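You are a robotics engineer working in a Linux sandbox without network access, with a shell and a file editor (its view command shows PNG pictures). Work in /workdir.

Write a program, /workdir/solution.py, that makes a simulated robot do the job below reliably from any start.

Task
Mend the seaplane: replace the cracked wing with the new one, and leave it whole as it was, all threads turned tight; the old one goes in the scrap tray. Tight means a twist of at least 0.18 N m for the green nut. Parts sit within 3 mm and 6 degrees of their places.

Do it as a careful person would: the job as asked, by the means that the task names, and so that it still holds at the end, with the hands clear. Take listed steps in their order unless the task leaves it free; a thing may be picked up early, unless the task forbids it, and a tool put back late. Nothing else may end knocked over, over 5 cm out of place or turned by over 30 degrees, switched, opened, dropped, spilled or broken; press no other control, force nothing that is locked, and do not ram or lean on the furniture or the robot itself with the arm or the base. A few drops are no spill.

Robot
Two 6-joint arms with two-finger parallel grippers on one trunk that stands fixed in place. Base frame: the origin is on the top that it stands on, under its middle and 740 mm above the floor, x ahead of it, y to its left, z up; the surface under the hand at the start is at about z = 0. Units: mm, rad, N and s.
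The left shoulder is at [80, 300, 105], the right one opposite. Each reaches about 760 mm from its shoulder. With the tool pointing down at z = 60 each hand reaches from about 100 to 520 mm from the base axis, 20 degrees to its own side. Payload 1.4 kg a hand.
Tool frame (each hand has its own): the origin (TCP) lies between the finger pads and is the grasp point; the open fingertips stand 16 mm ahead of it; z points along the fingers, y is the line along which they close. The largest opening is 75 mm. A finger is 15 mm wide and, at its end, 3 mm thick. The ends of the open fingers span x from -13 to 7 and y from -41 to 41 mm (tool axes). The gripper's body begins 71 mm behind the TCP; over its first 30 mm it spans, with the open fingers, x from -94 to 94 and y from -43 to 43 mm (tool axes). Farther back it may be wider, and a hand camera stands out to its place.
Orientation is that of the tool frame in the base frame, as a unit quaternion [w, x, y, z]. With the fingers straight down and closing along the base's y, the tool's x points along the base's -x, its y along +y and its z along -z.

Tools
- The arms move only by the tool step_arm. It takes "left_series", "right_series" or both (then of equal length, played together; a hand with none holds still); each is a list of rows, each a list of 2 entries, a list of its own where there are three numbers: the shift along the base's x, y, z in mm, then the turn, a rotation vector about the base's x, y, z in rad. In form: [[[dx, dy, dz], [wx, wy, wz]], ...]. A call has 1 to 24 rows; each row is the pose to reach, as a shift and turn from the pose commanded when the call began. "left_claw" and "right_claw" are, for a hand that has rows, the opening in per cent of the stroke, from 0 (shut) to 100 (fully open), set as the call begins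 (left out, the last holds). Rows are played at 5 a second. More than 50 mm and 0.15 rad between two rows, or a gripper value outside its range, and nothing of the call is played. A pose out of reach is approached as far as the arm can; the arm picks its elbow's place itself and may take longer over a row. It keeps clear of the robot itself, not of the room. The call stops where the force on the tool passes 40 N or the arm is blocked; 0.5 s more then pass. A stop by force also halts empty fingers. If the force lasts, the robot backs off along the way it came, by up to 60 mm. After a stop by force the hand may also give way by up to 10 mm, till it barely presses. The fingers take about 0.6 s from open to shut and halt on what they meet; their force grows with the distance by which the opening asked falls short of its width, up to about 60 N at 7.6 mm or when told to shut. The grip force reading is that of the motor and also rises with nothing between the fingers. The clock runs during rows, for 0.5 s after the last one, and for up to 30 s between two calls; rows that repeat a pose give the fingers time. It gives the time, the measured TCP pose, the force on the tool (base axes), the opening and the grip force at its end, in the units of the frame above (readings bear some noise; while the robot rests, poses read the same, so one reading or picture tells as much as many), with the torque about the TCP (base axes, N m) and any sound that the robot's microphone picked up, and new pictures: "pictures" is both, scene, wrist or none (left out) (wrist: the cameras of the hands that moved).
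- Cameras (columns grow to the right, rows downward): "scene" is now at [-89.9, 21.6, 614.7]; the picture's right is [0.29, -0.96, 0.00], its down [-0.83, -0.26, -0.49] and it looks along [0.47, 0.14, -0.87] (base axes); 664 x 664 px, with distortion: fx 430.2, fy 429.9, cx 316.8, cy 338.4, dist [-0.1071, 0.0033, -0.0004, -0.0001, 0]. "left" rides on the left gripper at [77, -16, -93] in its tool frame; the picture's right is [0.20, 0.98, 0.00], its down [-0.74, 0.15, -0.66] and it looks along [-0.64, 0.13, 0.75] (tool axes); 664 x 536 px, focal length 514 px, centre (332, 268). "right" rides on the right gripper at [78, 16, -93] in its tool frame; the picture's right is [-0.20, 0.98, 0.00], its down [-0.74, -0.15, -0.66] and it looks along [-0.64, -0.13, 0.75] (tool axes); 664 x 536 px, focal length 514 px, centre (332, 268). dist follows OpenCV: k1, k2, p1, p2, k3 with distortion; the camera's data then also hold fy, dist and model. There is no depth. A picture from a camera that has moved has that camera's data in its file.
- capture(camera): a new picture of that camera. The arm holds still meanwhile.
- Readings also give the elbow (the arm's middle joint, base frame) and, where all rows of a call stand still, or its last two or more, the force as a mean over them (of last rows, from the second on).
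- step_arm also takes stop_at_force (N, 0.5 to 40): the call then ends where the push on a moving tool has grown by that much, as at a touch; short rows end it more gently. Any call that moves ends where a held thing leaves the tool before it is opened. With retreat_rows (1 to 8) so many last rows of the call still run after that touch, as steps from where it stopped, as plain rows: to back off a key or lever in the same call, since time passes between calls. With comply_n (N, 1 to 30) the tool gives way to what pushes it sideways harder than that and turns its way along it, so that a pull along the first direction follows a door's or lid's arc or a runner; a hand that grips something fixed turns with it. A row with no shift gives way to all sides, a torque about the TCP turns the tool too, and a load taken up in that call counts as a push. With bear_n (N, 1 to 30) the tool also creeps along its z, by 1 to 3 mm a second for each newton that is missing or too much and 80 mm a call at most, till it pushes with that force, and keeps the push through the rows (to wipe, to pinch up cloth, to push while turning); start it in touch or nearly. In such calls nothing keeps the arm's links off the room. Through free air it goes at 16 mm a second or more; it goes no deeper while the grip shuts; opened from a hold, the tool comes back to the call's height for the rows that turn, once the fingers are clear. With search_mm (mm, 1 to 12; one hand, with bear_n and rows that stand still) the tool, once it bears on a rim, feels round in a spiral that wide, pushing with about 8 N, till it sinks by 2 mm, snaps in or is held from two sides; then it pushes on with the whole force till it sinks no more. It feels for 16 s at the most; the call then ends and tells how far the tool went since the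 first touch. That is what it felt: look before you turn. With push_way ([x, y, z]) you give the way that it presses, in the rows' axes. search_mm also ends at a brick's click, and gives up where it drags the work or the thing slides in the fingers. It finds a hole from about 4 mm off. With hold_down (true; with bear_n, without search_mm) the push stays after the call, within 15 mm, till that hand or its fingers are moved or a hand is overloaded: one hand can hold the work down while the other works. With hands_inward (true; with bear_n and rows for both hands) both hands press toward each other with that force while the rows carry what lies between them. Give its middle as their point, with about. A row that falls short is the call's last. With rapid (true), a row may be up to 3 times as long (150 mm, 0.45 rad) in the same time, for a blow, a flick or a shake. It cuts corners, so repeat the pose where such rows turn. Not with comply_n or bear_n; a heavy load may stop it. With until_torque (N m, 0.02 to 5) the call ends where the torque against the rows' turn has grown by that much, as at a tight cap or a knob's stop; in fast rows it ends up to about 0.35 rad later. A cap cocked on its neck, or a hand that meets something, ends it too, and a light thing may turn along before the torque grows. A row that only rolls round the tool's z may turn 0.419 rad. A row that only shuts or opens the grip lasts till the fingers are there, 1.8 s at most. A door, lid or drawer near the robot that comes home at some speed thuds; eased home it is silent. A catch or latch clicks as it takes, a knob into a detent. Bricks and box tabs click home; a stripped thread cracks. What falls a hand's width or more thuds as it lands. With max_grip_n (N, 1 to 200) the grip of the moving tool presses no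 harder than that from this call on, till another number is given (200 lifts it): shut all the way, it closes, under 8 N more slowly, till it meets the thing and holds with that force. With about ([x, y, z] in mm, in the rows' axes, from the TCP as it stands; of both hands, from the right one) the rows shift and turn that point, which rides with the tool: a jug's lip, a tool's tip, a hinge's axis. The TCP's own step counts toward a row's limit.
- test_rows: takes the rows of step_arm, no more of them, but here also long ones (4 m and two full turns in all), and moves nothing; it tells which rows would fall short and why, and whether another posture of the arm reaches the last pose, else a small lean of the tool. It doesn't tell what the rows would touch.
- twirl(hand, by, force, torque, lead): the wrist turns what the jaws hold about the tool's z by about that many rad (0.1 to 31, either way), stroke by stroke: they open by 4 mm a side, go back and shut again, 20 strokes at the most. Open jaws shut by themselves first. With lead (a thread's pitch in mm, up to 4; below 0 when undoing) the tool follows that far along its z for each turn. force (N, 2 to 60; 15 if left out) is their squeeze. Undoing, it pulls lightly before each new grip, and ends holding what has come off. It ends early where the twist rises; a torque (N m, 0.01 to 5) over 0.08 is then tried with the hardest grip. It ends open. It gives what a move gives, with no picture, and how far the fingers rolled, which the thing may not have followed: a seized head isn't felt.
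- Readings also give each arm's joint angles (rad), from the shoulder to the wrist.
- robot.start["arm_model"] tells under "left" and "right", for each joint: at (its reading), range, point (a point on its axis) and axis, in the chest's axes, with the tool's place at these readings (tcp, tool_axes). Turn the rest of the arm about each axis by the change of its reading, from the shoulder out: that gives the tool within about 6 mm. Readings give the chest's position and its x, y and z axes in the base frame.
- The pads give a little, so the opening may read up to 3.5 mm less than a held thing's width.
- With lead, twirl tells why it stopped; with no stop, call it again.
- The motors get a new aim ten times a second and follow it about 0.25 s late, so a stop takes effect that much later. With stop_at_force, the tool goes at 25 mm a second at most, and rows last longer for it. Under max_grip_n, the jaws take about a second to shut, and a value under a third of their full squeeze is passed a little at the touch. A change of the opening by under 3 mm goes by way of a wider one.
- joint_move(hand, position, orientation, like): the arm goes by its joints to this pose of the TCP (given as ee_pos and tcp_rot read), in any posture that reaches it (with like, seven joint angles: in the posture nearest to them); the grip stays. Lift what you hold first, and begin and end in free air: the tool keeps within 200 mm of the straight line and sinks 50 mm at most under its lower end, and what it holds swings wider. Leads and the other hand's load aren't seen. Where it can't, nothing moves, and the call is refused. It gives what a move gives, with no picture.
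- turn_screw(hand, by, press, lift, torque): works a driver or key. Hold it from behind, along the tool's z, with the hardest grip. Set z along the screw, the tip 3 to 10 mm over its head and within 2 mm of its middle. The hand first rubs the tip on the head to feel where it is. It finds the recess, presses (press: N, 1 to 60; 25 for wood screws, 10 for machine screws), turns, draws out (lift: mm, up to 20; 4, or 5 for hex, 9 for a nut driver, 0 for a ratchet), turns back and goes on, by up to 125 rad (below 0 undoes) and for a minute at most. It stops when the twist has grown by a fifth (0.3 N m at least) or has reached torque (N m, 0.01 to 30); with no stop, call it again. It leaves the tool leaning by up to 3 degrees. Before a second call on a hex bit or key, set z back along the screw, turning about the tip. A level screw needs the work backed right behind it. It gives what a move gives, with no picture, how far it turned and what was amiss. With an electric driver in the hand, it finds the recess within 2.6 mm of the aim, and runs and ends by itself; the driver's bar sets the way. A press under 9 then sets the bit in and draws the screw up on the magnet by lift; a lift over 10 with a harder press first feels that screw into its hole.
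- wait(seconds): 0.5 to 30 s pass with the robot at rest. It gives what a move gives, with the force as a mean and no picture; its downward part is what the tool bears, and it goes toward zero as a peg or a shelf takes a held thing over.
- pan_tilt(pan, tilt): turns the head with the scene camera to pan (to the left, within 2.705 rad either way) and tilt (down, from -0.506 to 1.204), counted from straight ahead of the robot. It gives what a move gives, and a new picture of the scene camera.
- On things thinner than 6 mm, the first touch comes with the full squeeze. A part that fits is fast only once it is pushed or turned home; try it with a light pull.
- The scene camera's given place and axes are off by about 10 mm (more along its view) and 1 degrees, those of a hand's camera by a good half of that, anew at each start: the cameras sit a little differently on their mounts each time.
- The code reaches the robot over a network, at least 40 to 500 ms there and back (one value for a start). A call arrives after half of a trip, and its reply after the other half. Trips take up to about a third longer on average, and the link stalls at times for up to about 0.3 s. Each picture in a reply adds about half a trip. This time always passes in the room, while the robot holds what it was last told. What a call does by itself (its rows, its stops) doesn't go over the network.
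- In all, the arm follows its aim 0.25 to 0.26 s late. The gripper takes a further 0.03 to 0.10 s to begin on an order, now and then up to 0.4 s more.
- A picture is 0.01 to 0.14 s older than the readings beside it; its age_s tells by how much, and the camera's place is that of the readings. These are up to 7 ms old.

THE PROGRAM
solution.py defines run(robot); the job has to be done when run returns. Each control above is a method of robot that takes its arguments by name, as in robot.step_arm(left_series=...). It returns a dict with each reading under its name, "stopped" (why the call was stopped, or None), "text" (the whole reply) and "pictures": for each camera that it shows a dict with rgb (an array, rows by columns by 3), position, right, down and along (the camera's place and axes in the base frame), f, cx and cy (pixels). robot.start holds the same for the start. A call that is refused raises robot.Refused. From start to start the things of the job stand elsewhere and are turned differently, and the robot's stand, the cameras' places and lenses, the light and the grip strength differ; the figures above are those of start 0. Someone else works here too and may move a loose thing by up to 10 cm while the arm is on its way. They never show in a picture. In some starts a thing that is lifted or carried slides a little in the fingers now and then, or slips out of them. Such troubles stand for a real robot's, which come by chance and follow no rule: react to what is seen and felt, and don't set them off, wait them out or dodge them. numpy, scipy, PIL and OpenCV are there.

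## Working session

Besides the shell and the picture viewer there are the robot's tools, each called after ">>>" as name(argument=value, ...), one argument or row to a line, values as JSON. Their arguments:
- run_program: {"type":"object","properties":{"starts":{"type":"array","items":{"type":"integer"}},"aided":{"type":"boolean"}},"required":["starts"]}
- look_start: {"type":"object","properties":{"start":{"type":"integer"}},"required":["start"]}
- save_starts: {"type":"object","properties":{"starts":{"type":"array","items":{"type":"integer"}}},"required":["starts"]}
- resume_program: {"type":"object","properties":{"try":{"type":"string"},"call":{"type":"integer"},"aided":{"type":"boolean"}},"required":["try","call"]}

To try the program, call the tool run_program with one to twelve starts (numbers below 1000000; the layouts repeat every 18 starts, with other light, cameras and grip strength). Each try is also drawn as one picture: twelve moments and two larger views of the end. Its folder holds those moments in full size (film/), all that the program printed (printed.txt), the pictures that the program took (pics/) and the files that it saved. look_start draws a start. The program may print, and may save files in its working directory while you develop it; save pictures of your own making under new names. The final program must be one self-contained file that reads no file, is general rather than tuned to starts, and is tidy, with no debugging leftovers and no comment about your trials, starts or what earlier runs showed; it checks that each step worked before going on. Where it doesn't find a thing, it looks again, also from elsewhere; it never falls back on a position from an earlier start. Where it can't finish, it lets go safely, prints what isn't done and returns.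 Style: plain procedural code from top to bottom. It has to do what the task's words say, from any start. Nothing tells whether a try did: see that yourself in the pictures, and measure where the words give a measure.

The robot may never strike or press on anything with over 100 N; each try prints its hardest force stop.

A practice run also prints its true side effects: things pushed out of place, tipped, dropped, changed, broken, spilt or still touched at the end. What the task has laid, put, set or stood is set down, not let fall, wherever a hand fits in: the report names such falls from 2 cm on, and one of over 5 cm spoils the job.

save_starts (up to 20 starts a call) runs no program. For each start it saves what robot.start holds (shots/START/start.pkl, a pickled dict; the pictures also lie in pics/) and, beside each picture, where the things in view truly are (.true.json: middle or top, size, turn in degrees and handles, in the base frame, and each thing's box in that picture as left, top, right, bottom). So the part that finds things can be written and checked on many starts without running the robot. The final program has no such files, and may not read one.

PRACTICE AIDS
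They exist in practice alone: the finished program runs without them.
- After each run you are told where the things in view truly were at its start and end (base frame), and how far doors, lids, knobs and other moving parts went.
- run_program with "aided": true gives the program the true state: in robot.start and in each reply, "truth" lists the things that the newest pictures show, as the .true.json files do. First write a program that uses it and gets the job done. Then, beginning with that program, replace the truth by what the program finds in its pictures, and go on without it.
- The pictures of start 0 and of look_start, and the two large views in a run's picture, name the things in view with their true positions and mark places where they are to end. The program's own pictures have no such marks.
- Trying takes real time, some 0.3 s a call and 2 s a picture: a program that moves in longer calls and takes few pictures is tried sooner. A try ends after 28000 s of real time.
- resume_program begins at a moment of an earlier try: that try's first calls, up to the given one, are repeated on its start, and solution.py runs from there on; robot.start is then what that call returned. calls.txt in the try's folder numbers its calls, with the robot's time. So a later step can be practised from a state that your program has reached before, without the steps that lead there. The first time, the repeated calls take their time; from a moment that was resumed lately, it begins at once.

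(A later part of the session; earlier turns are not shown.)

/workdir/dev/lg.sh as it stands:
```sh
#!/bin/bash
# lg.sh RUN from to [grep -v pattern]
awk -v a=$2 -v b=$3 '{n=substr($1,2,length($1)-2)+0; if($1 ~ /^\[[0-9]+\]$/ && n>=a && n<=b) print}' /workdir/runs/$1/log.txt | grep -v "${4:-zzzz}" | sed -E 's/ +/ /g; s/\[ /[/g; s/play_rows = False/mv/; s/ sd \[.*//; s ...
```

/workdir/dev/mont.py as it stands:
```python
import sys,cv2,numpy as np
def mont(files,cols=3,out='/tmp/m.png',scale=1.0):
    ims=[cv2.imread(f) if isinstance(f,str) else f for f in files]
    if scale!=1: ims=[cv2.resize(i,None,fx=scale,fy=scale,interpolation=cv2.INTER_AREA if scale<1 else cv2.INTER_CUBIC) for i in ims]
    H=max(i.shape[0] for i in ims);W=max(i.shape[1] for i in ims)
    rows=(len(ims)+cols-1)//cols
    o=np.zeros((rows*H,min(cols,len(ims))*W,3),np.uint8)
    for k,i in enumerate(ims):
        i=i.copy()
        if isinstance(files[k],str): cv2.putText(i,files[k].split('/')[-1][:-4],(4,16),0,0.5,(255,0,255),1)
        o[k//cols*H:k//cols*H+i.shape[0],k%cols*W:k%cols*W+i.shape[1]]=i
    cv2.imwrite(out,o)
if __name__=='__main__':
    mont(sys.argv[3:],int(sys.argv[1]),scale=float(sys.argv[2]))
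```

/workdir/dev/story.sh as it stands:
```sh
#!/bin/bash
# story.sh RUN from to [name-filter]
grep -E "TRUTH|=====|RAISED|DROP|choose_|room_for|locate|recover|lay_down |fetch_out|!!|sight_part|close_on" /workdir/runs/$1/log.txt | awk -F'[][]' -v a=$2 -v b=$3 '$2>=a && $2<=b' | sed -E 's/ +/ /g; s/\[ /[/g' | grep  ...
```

View /tmp/m.png

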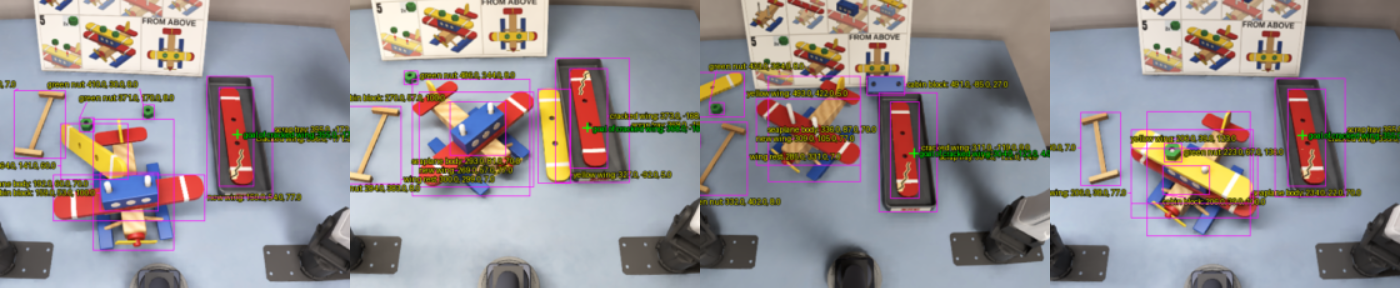

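```bash
cd /workdir && g() { W=140 dev/lg.sh $1 $2 $3 "fit#\|sight_part\|take\|grasp" | grep -E "TRUTH|choose_grip|close_on|look_at|RAISED|mv n[0-9]+ " | awk '/mv n/{m=$0; next} {if(m && !/look_at|close_on|TRUTH/) print m; m=""; print}' | sed -E 's/ Mz [-0-9.]+//; s/ spare.*//' | head -$4; echo; }; g 027_start83 288 312 11; g 027_start83 497 520 11; g 027_start86 449 470 10; g 027_start87 303 325 10; dev/story.sh 027_start89 658 700 "choose_grip = None|sight_part" | cut -c1-130 | head -24
```

```text
[289] mv n16 l [195.5 201.9 151.2 144.1 12. ] F[1.3 -0.1 -0.1] w74.3 err[-2.2 1.6 3.3 0.3]
[289] choose_grip = (left,[0. -4.1 15.6 180. 0. ]) 
[289] choose_grip = (left,[0. -4.1 15.6 180. 0. ]) 
[290] look_at RAISED Lost('cabin')
[296] mv n17 l [186.9 199.4 148.6 141.2 11.8] F[0.2 0.8 1. ] w74.8 err[-1.7 3.1 1.1 0.2]
[296] choose_grip = (left,[1.7 -5. 16.5 180. 6. ]) 
[296] choose_grip = (left,[1.7 -5. 16.5 180. 6. ]) 
[297] look_at = 3.53 
[298] look_at = 0.47 
[304] mv n7 l [223.7 174.7 114.5 -174. 33.4] F[0.1 1. -1.2] w59.5 err[2.4 -0.8 -1.2 0.5]
[304] choose_grip = (left,[1.7 -5. 16.5 180. 6. ]) 

[498] mv n15 l [245.8 175.6 187.7 146.3 12. ] F[0.8 0.6 -1.1] w74.9 err[2.9 -1.9 2.4 0.4]
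[498] choose_grip = (left,[18. -5. 16. 180. 0.]) 
[498] choose_grip = (left,[14.7 -5. 16.8 180. 12. ]) 
[499] look_at RAISED Lost('yellow wing')
[505] mv n16 l [216.6 186.6 208.2 144.4 15.9] F[0.2 0.3 -1.2] w75.0 err[-2.8 1. 1. 0.4]
[505] choose_grip = (right,[-33.8 -65.5 5. 143.3 90. ]) 
[505] choose_grip = (right,[-33.8 -65.5 5. 143.3 90. ]) 
[508] look_at = 0.74 
[509] look_at = 0.42 
[512] close_on = False r [277.2 122.1 131.1 -150.7 29.8] F[0.5 -1.5 -0.7] w0.1
[514] mv n5 r [278.2 123.4 184.1 -150.8 30.1] F[-5. -4.5 -3.9] w26.9 err[0.9 1.3 2.9 0.4]

[450] mv n16 r [280.4 -126.8 185.2 -142. 12.3] F[0.8 0.8 0.7] w75.1 err[0.2 1.2 -0.1 0.5]
[450] choose_grip = (left,[4.9 0.1 14.5 180. 18. ]) 
[450] choose_grip = None 
[450] choose_grip = (left,[4.9 0.1 14.5 180. 18. ]) 
[453] look_at = 7.67 
[454] TRUTH {'cracked wi': [(363, -182, 9, 1, 0)], 'scrap tray': [(357, -182, 14, -89, 0)]}
[454] look_at = 1.00 
[460] mv n7 l [329.5 -93. 89.9 6.3 21.8] F[0.8 -3.2 -0.4] w65.0 err[-0.9 2.5 -4.1 0.8]
[460] choose_grip = (left,[21.3 0.1 14.4 180. 12. ]) 
[461] TRUTH {'yellow win': [(327, -89, 5, -176, 180)], 'cracked wi': [(367, -171, 9, 2, 0)], 'scrap tray': [(362, -171, 14, -89, 0)]}

[303] TRUTH {'seaplane b': [(383, -109, 70, -97, 0)], 'cabin bloc': [(333, -6, 33, -136, 80)], 'green nut': [(306, -385, 8, -87, 0), (387, -
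[305] mv n22 r [308.5 -54.9 193.3 -135.4 12.4] F[0.4 0.8 1. ] w74.4 err[0.7 -0.4 1.4 0.5]
[305] choose_grip = (left,[7.6 -35.9 3.3 -168. 90. ]) 
[305] choose_grip = (left,[7.6 -35.9 3.3 -168. 90. ]) 
[308] look_at = 2.59 
[309] look_at = 0.85 
[315] mv n6 l [344.1 -29. 135.2 43.3 13.4] F[-0.3 0.8 -0.8] w52.9 err[-2.7 5.8 -4.5 1.6]
[315] choose_grip = (left,[7.6 -35.9 3.3 -168. 90. ]) 
[316] look_at = 0.49 
[317] look_at = 0.80 

[659] ===== 11 screw_on second nut sim 1435.4 real 1300
[659] choose_grip = (left,[-0. -0. 11.5 -30. 0. ]) 
[659] choose_turner = (left,0.07) 
[659] choose_grip = (left,[-0. -1.1 11.8 -90. 4. ]) 
[660] TRUTH {'seaplane b': [(251, 32, 70, -122, 0)], 'new wing': [(223, 49, 77, -122, 180)], 'cabin bloc': [(223, 50, 100, -122, 0
[660] look_at RAISED Lost('second nut')
[660] recover second nut
[664] locate second nut ([411.3 140. 9.3 -59.1 0.1])
[667] TRUTH {'green nut': [(307, 137, 8, 176, 180), (240, 78, 136, 110, 0)]}
[669] fetch_out second nut
[669] choose_grip = (left,[2.9 1.7 12.3 -150. 12. ]) 
[669] choose_grip = (left,[-3.3 -0. 14.3 -0. 12. ]) 
[669] room_for = [186.7 34.4 -0. -122.2 0. ] 
[669] choose_grip = (left,[-3.3 -0. 14.3 -0. 12. ]) 
[675] close_on = True l [214.8 52.6 137.5 -122.6 12. ] F[1.9 -0.8 0.8] Mz -0.01 w47.2
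[680] TRUTH {'seaplane b': [(234, 22, 70, -121, 0)], 'new wing': [(206, 38, 77, -121, 180)], 'cabin bloc': [(206, 39, 100, -121, 0
[680] choose_grip = (left,[2.9 1.7 12.3 -150. 12. ]) 
[683] look_at RAISED Lost('second nut')
[683] recover second nut
[687] locate second nut ([297.2 136.1 8.7 -64.7 0.1])
[689] choose_grip = (left,[2.9 1.6 12.3 -150. 12. ]) 
[689] choose_turner = (left,0.07) 
[689] choose_grip = (left,[2.9 1.6 12.3 -150. 12. ]) 
[690] look_at RAISED Lost('second nut')
```

```bash
cd /workdir && W=110 dev/lg.sh 027_start89 690 690 | grep "fit#" | head -3; W=110 dev/lg.sh 027_start83 290 290 | grep "fit#" | sort -t= -k2 -r | head -3; W=110 dev/lg.sh 027_start83 289 289 | grep "fit#" | sort -t= -k2 -r | head -2;  W=110 dev/lg.sh 027_start83 499 499 | grep "fit#" | sort -t= -k2 -r | head -2; dev/story.sh 027_start85 431 465 "choose_grip = None|sight_part" | cut -c1-120 | head -14; n=$(W=110 dev/lg.sh 027_start89 690 690 | grep -m1 -o "fit#[0-9]*" | cut -c5-); python3 dev/mont.py 1 0.6 runs/027_start89/f$n.jpg
```

```text
[690] fit#564 n1 r43 19=0.90 d [-0.2 -0.6 0. -0. 0. -0.5]
[290] fit#175 n1 r22 108=0.85 d [0.2 -2. -5.2 -31.2 -0.4 1.8]
[290] fit#169 n1 r22 108=0.85 d [-7.5 -3.7 8.8 -31.2 -0.5 1.8]
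[290] fit#177 n1 r22 49=0.42 d [12. -3.9 5.8 -2.5 -9. 8.9]
[289] fit#156 n1 r22 53=0.70 d [12.7 -0.4 7.2 -15.3 0.1 7.9]
[289] fit#144 n1 r22 53=0.70 d [-3.4 -1.4 -5.7 -11.9 0.5 2. ]
[499] fit#462 n1 r22 103=0.76 d [-15.2 -0.2 50.3 -59. 20.5 9.6]
[499] fit#471 n1 r22 23=0.59 d [0. 0. -4.3 -0. 1.7 0. ]
[431] DROP first nut at [-148.2 39. 159.2 2. 3.6]
[432] !! step_arm None | heard: thud
[433] recover first nut
[437] TRUTH {'green nut': [(326, 211, 10, -82, 11), (325, 343, 8, -59, 0)]}
[437] locate first nut ([331.7 221. 159.2 -86.6 3.6])
[450] fetch_out first nut
[450] choose_grip = (left,[-5.8 4.9 14. -90. 18. ]) 
[450] choose_grip = (left,[-4.9 0. 14.4 180. 18. ]) 
[450] room_for = [296.8 42.4 0. -88.4 0. ] 
[450] choose_grip = (left,[-4.9 0. 14.4 180. 18. ]) 
[454] close_on = True l [296.2 76.4 137.2 91.6 18. ] F[-0.3 0.4 -0.5] Mz 0.01 w47.4
[459] TRUTH {'seaplane b': [(327, 74, 70, -86, 0)], 'new wing': [(294, 70, 77, -86, 0)], 'cabin bloc': [(294, 71, 100, -
[459] recover first nut
[463] TRUTH {'green nut': [(325, 343, 8, -59, 0)]}
```

View /tmp/m.png

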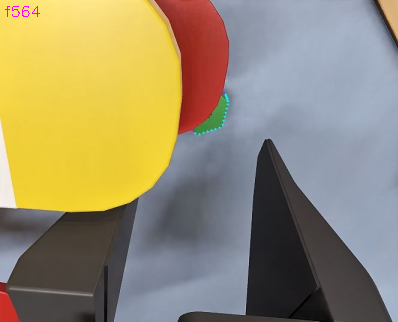

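```bash
cd /workdir && wc -l src/*.py && cat build.sh && cat src/10_head.py src/20_shapes.py
```

```text
  118 src/10_head.py
  149 src/20_shapes.py
  221 src/30_vision.py
  324 src/40_arm.py
  434 src/50_see.py
  519 src/60_carry.py
  245 src/70_nuts.py
   82 src/80_run.py
 2092 total
#!/bin/bash
# usage: build.sh [dev files...]
cd /workdir; cat src/*.py > solution.py; for f in "$@"; do cat dev/$f.py >> solution.py; done; python3 -m py_compile solution.py && wc -l solution.py
"""Mend the seaplane: take it apart, swap the cracked wing for the new one, build it up again.

All lengths are in mm. A pose is a 4 x 4 matrix. The plane's frame lies on the table under the
middle of the wings: x along the wings, y toward the tail, z up.
"""
from contextlib import suppress
from itertools import product
from types import SimpleNamespace

import cv2
import numpy as np
from numpy.linalg import inv
from scipy.optimize import least_squares
from scipy.spatial import ConvexHull
from scipy.spatial.transform import Rotation

HANDS = ('left', 'right')
SIDE = {'left': 1.0, 'right': -1.0}
DEG = np.pi / 180

job = SimpleNamespace()


class Stuck(Exception):
    """A step that could not be done."""


class Lost(Exception):
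    """A part is not where it was thought to be."""

    def __str__(self):
        return f'the {self.args[0]} was lost'


# ---------------------------------------------------------------- poses

def rx(a):
    return np.array([[1, 0, 0], [0, np.cos(a), -np.sin(a)], [0, np.sin(a), np.cos(a)]])


def ry(a):
    return np.array([[np.cos(a), 0, np.sin(a)], [0, 1, 0], [-np.sin(a), 0, np.cos(a)]])


def rz(a):
    return np.array([[np.cos(a), -np.sin(a), 0], [np.sin(a), np.cos(a), 0], [0, 0, 1]])


def frame(R=np.eye(3), p=(0, 0, 0)):
    T = np.eye(4)
    T[:3, :3], T[:3, 3] = R, p
    return T


def at(x=0.0, y=0.0, z=0.0, yaw=0.0):
    return frame(rz(yaw), (x, y, z))


def up(T, height):
    return at(z=height) @ T


def apply(T, points):
    return np.asarray(points, float) @ T[:3, :3].T + T[:3, 3]


def turn(vector):
    return cv2.Rodrigues(np.array(vector, float))[0]


def turn_of(R):
    return Rotation.from_matrix(R).as_rotvec()


def twist(v):
    return frame(turn(v[3:]), v[:3])


def untwist(T):
    return np.r_[T[:3, 3], turn_of(T[:3, :3])]


def blend(A, B, t):
    """The pose at the fraction t of the straight way from A to B."""
    R = turn(t * turn_of(B[:3, :3] @ A[:3, :3].T)) @ A[:3, :3]
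    return frame(R, A[:3, 3] + t * (B[:3, 3] - A[:3, 3]))


def gap(A, B):
    """Distance and angle between two poses."""
    v = untwist(inv(A) @ B)
    return np.linalg.norm(v[:3]), np.linalg.norm(v[3:])


def yaw_of(T):
    return np.arctan2(T[1, 0], T[0, 0])


def tilt_of(T):
    return np.arccos(min(1.0, abs(T[2, 2])))


def level(T, z):
    return at(T[0, 3], T[1, 3], z, yaw_of(T))


def wrap(angle, period=2 * np.pi):
    return (angle + period / 2) % period - period / 2


def unit(v):
    return v / np.maximum(np.linalg.norm(v, axis=-1, keepdims=True), 1e-9)


def ramp(x, zero, one):
    return np.clip((x - zero) / (one - zero), 0, 1)


# ---------------------------------------------------------------- shapes of the things

RED, YELLOW, GREEN, BLUE, WOOD, WHITE, DARK, GREY, FACE, OTHER = range(10)
STUD_X, STUD_TOP = 33.0, 140.0
SEATED, FREE = 136.0, 148.0  # heights of a nut's middle, turned home and at the top of its stud


def ring(radius, corners, x=0.0, y=0.0, start=0.0):
    a = start + np.arange(corners) * 2 * np.pi / corners
    return np.c_[x + radius * np.cos(a), y + radius * np.sin(a)]


def rounded(length, width, radius, y=0.0):
    return np.array([[sx * (length / 2 - radius) + radius * np.cos(a),
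                      y + sy * (width / 2 - radius) + radius * np.sin(a)]
                     for k, (sx, sy) in enumerate([(1, 1), (-1, 1), (-1, -1), (1, -1)])
                     for a in (k + np.linspace(0, 1, 5)) * np.pi / 2])


def rectangle(x0, x1, y0, y1):
    return np.array([[x0, y0], [x1, y0], [x1, y1], [x0, y1]], float)


def prism(outline, z0, z1):
    return [[x, y, z] for z in (z0, z1) for x, y in outline]


def slab(profile, x0, x1):
    return [[x, y, z] for x in (x0, x1) for y, z in profile]


def edge_rows(a, b, step, first, second, outward):
    count = max(1, round(np.linalg.norm(b - a) / step))
    return [np.r_[a + (b - a) * (k + 0.5) / count, unit(b - a), first, second, outward] for k in range(count)]


def solid(corners, paint, bevel=0.0, step=4.0):
    """A convex piece, grown by its bevel, with points along its edges."""
    corners = np.array(corners, float)
    hull = ConvexHull(corners)
    normals, rows = hull.equations[:, :3], []
    for a, (triangle, neighbours) in enumerate(zip(hull.simplices, hull.neighbors)):
        for k, b in enumerate(neighbours):
            if b > a and normals[a] @ normals[b] < 0.9999:
                rows += edge_rows(*corners[np.delete(triangle, k)], step,
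                                  normals[a], normals[b], normals[a] + normals[b])
    rows = np.array(rows)
    if bevel > 1:
        normals = np.vstack([normals, unit(rows[:, 12:15])])
    normals = np.unique(normals.round(4), axis=0)
    planes = np.c_[normals, -(corners @ normals.T).max(0) - bevel]
    return dict(rows=rows, planes=planes, paint=paint, bevel=bevel)


def mark(points, paint, normal, outward=None):
    """A line on a face where its paint ends; without `outward`, a closed loop round a spot."""
    points, normal, rows = np.array(points, float), np.array(normal, float), []
    for k in range(len(points) if outward is None else len(points) - 1):
        a, b = points[k], points[(k + 1) % len(points)]
        rows += edge_rows(a, b, 4.0, normal, -normal,
                          unit(points.mean(0) - (a + b) / 2) if outward is None else outward)
    return dict(rows=np.array(rows), planes=None, paint=paint, bevel=0.0)


def model(pieces, tops=(), boxes=()):
    """Pieces serve the edge fit, tops (paint, height, outline) the search, boxes the planning."""
    r = np.vstack([np.c_[p['rows'], np.tile([p['paint'], p['bevel'], p['planes'] is None], (len(p['rows']), 1))]
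                   for p in pieces])
    return dict(solids=[p for p in pieces if p['planes'] is not None], tops=tops, boxes=np.array(boxes, float),
                points=r[:, 0:3], tangent=r[:, 3:6], first=r[:, 6:9], second=r[:, 9:12], outward=r[:, 12:15],
                paint=r[:, 15].astype(int), bevel=r[:, 16], flat=r[:, 17] > 0)


def hole_marks(z):
    return [mark(prism(ring(5.2, 12, x), z, z)[:12], FACE, (0, 0, 1)) for x in (-STUD_X, STUD_X)]


def wing_model(length, paint):
    pieces = [solid(prism(rounded(length - 1.4, 46.45, 19.2), -4.3, 4.3), paint, 0.7)] + hole_marks(5)
    for side in (-1, 1):
        for x, way in ((length / 2 - 40.5, 1), (length / 2 - 31.4, -1)):
            pieces.append(mark([[side * x, -22, 5], [side * x, 22, 5]], paint, (0, 0, 1), (side * way, 0, 0)))
    return model(pieces, [(paint, 4, rounded(length, 48, 20))], [(-length / 2, length / 2, -24, 24, -5, 5)])


def cabin_model():
    pieces = [solid(prism(rectangle(-45.1, 45.1, -18.85, 18.85), -15.85, 15.85), BLUE, 2.15, 3.0)] + hole_marks(18)
    pieces += [mark([[x, 21.25 * side, z] for x, z in ring(8.5, 12, middle)], BLUE, (0, side, 0))
               for middle in (-26, 0, 26) for side in (-1, 1)]
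    return model(pieces, [(BLUE, 10, rectangle(-47, 47, -21, 21))], [(-47, 47, -21, 21, -18, 18)])


def nut_model():
    pieces = [solid(prism(ring(14.85, 6, start=30 * DEG), -7.45, 7.45), GREEN, 0.4, 2.5)]
    return model(pieces, [(GREEN, 3, ring(15, 12))], [(-14, 14, -14, 14, -8, 8)])


def body_model():
    pieces = [solid(prism(rounded(102, 30.3, 8.3, 134), 73.3, 77.3), RED, 0.7),
              solid(slab([[-61.6, 37], [-61.6, 69], [145, 69], [145, 58.5], [39.5, 37]], -16.65, 16.65), WOOD, 3.2, 6.0),
              solid(slab([[117.2, 79], [134.2, 114], [145, 115.6], [150.4, 111.3], [149, 79]], -1.9, 1.9), YELLOW, 1.0),
              solid([[x, y, z] for y in (-72, -65) for x, z in ring(14.8, 12, 0, 53.2)], RED, 1.0),
              solid(prism(rectangle(-48, 48, -22, 22), 64, 72), WOOD)]
    tops = [(RED, 77, rounded(104, 32, 9, 134)), (WOOD, 70, rectangle(-20, 20, -65, 118))]
    for side in (-1, 1):
        pieces.append(solid(slab([[-67.85, 16.9], [94.25, 16.9], [73.9, 1.9], [-49.8, 1.9], [-67.85, 16.2]],
                                 side * 45.15, side * 67.05), BLUE, 1.9, 5.0))
        pieces.append(solid(prism(ring(3.6, 12, side * STUD_X), 70, STUD_TOP - 1.6), WHITE, 1.5, 3.0))
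        tops.append((BLUE, 17, rectangle(side * 43, side * 69, -70, 96)))
    boxes = [(-69, 69, -70, 96, 0, 19), (-50, 50, -34, 70, 0, 50), (-20, 20, -65, 150, 30, 72),
             (-50, 50, -24, 24, 60, 72), (-52, 52, 118, 150, 70, 78), (-3, 3, 116, 152, 78, 118),
             (-40, 40, -86, -65, 30, 76), (-37, -29, -4, 4, 72, STUD_TOP), (29, 37, -4, 4, 72, STUD_TOP)]
    return model(pieces, tops, boxes)


def finger_model(side):
    """One finger in the tool frame, its pad at y = 0."""
    cuts = [[[5.9, 0, 16], [5.89, 2.76, 16], [-4.76, 0, 15.9], [-3.76, 1.5, 15.9]],
            [[5.9, 0, -11], [5.89, 7.57, -11], [-14.9, 0, 5.54], [-13.9, 1.5, 5.54]],
            [[5.9, 2.35, -50], [5.89, 23.85, -50], [-65.5, 3.27, -50], [-64.5, 4.77, -50]]]
    cuts = np.array(cuts) * [1, side, 1]
    finger = model([solid(np.vstack(cuts[k:k + 2]), DARK, step=2.0) for k in (0, 1)])
    finger['first'][finger['points'][:, 2] < -44] = 0
    return finger


BODY, CABIN, NUT = body_model(), cabin_model(), nut_model()
RED_WING, YELLOW_WING = wing_model(270, RED), wing_model(240, YELLOW)
FINGERS = {side: finger_model(side) for side in (-1, 1)}
TRAY = dict(tops=[(GREY, 19, rounded(320, 110, 10))],
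            boxes=np.array([(-160, 160, -55, -52, 0, 28), (-160, 160, 52, 55, 0, 28), (-160, 160, -55, 55, 0, 4),
                            (-160, -157, -55, 55, 0, 28), (157, 160, -55, 55, 0, 28)], float))
LEAFLET = dict(tops=[(OTHER, 0, rectangle(0, 30, -210, 210))],
               boxes=np.array([(0.25 * z, 200, -210, 210, z, z + 30) for z in range(0, 265, 30)], float))
REST = dict(boxes=np.array([(-91, -79, -32, 32, 0, 14), (79, 91, -32, 32, 0, 14), (-79, 79, -6, 6, 0, 4)], float))
POLE = dict(boxes=np.array([(-55, 55, -55, 55, 0, 40), (-35, 35, -35, 35, 0, 700),
                            (20, 100, 200, 400, 0, 10), (20, 100, -400, -200, 0, 10),
                            (15, 110, 255, 345, 0, 150), (15, 110, -345, -255, 0, 150)], float))
SHAPES = {'body': BODY, 'cracked wing': RED_WING, 'new wing': RED_WING, 'cabin': CABIN, 'yellow wing': YELLOW_WING,
          'first nut': NUT, 'second nut': NUT, 'tray': TRAY, 'leaflet': LEAFLET, 'rest': REST, 'robot': POLE}

NUTS = ('first nut', 'second nut')
THICKNESS = {'cracked wing': 48, 'new wing': 48, 'yellow wing': 48, 'cabin': 42, 'first nut': 27, 'second nut': 27}

# Each part's place in the plane's frame.
PLACES = {'body': at(), 'cracked wing': at(z=77), 'new wing': at(z=77), 'cabin': at(z=100), 'yellow wing': at(z=123),
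          'first nut': at(-STUD_X, 0, 136), 'second nut': at(STUD_X, 0, 136)}
```

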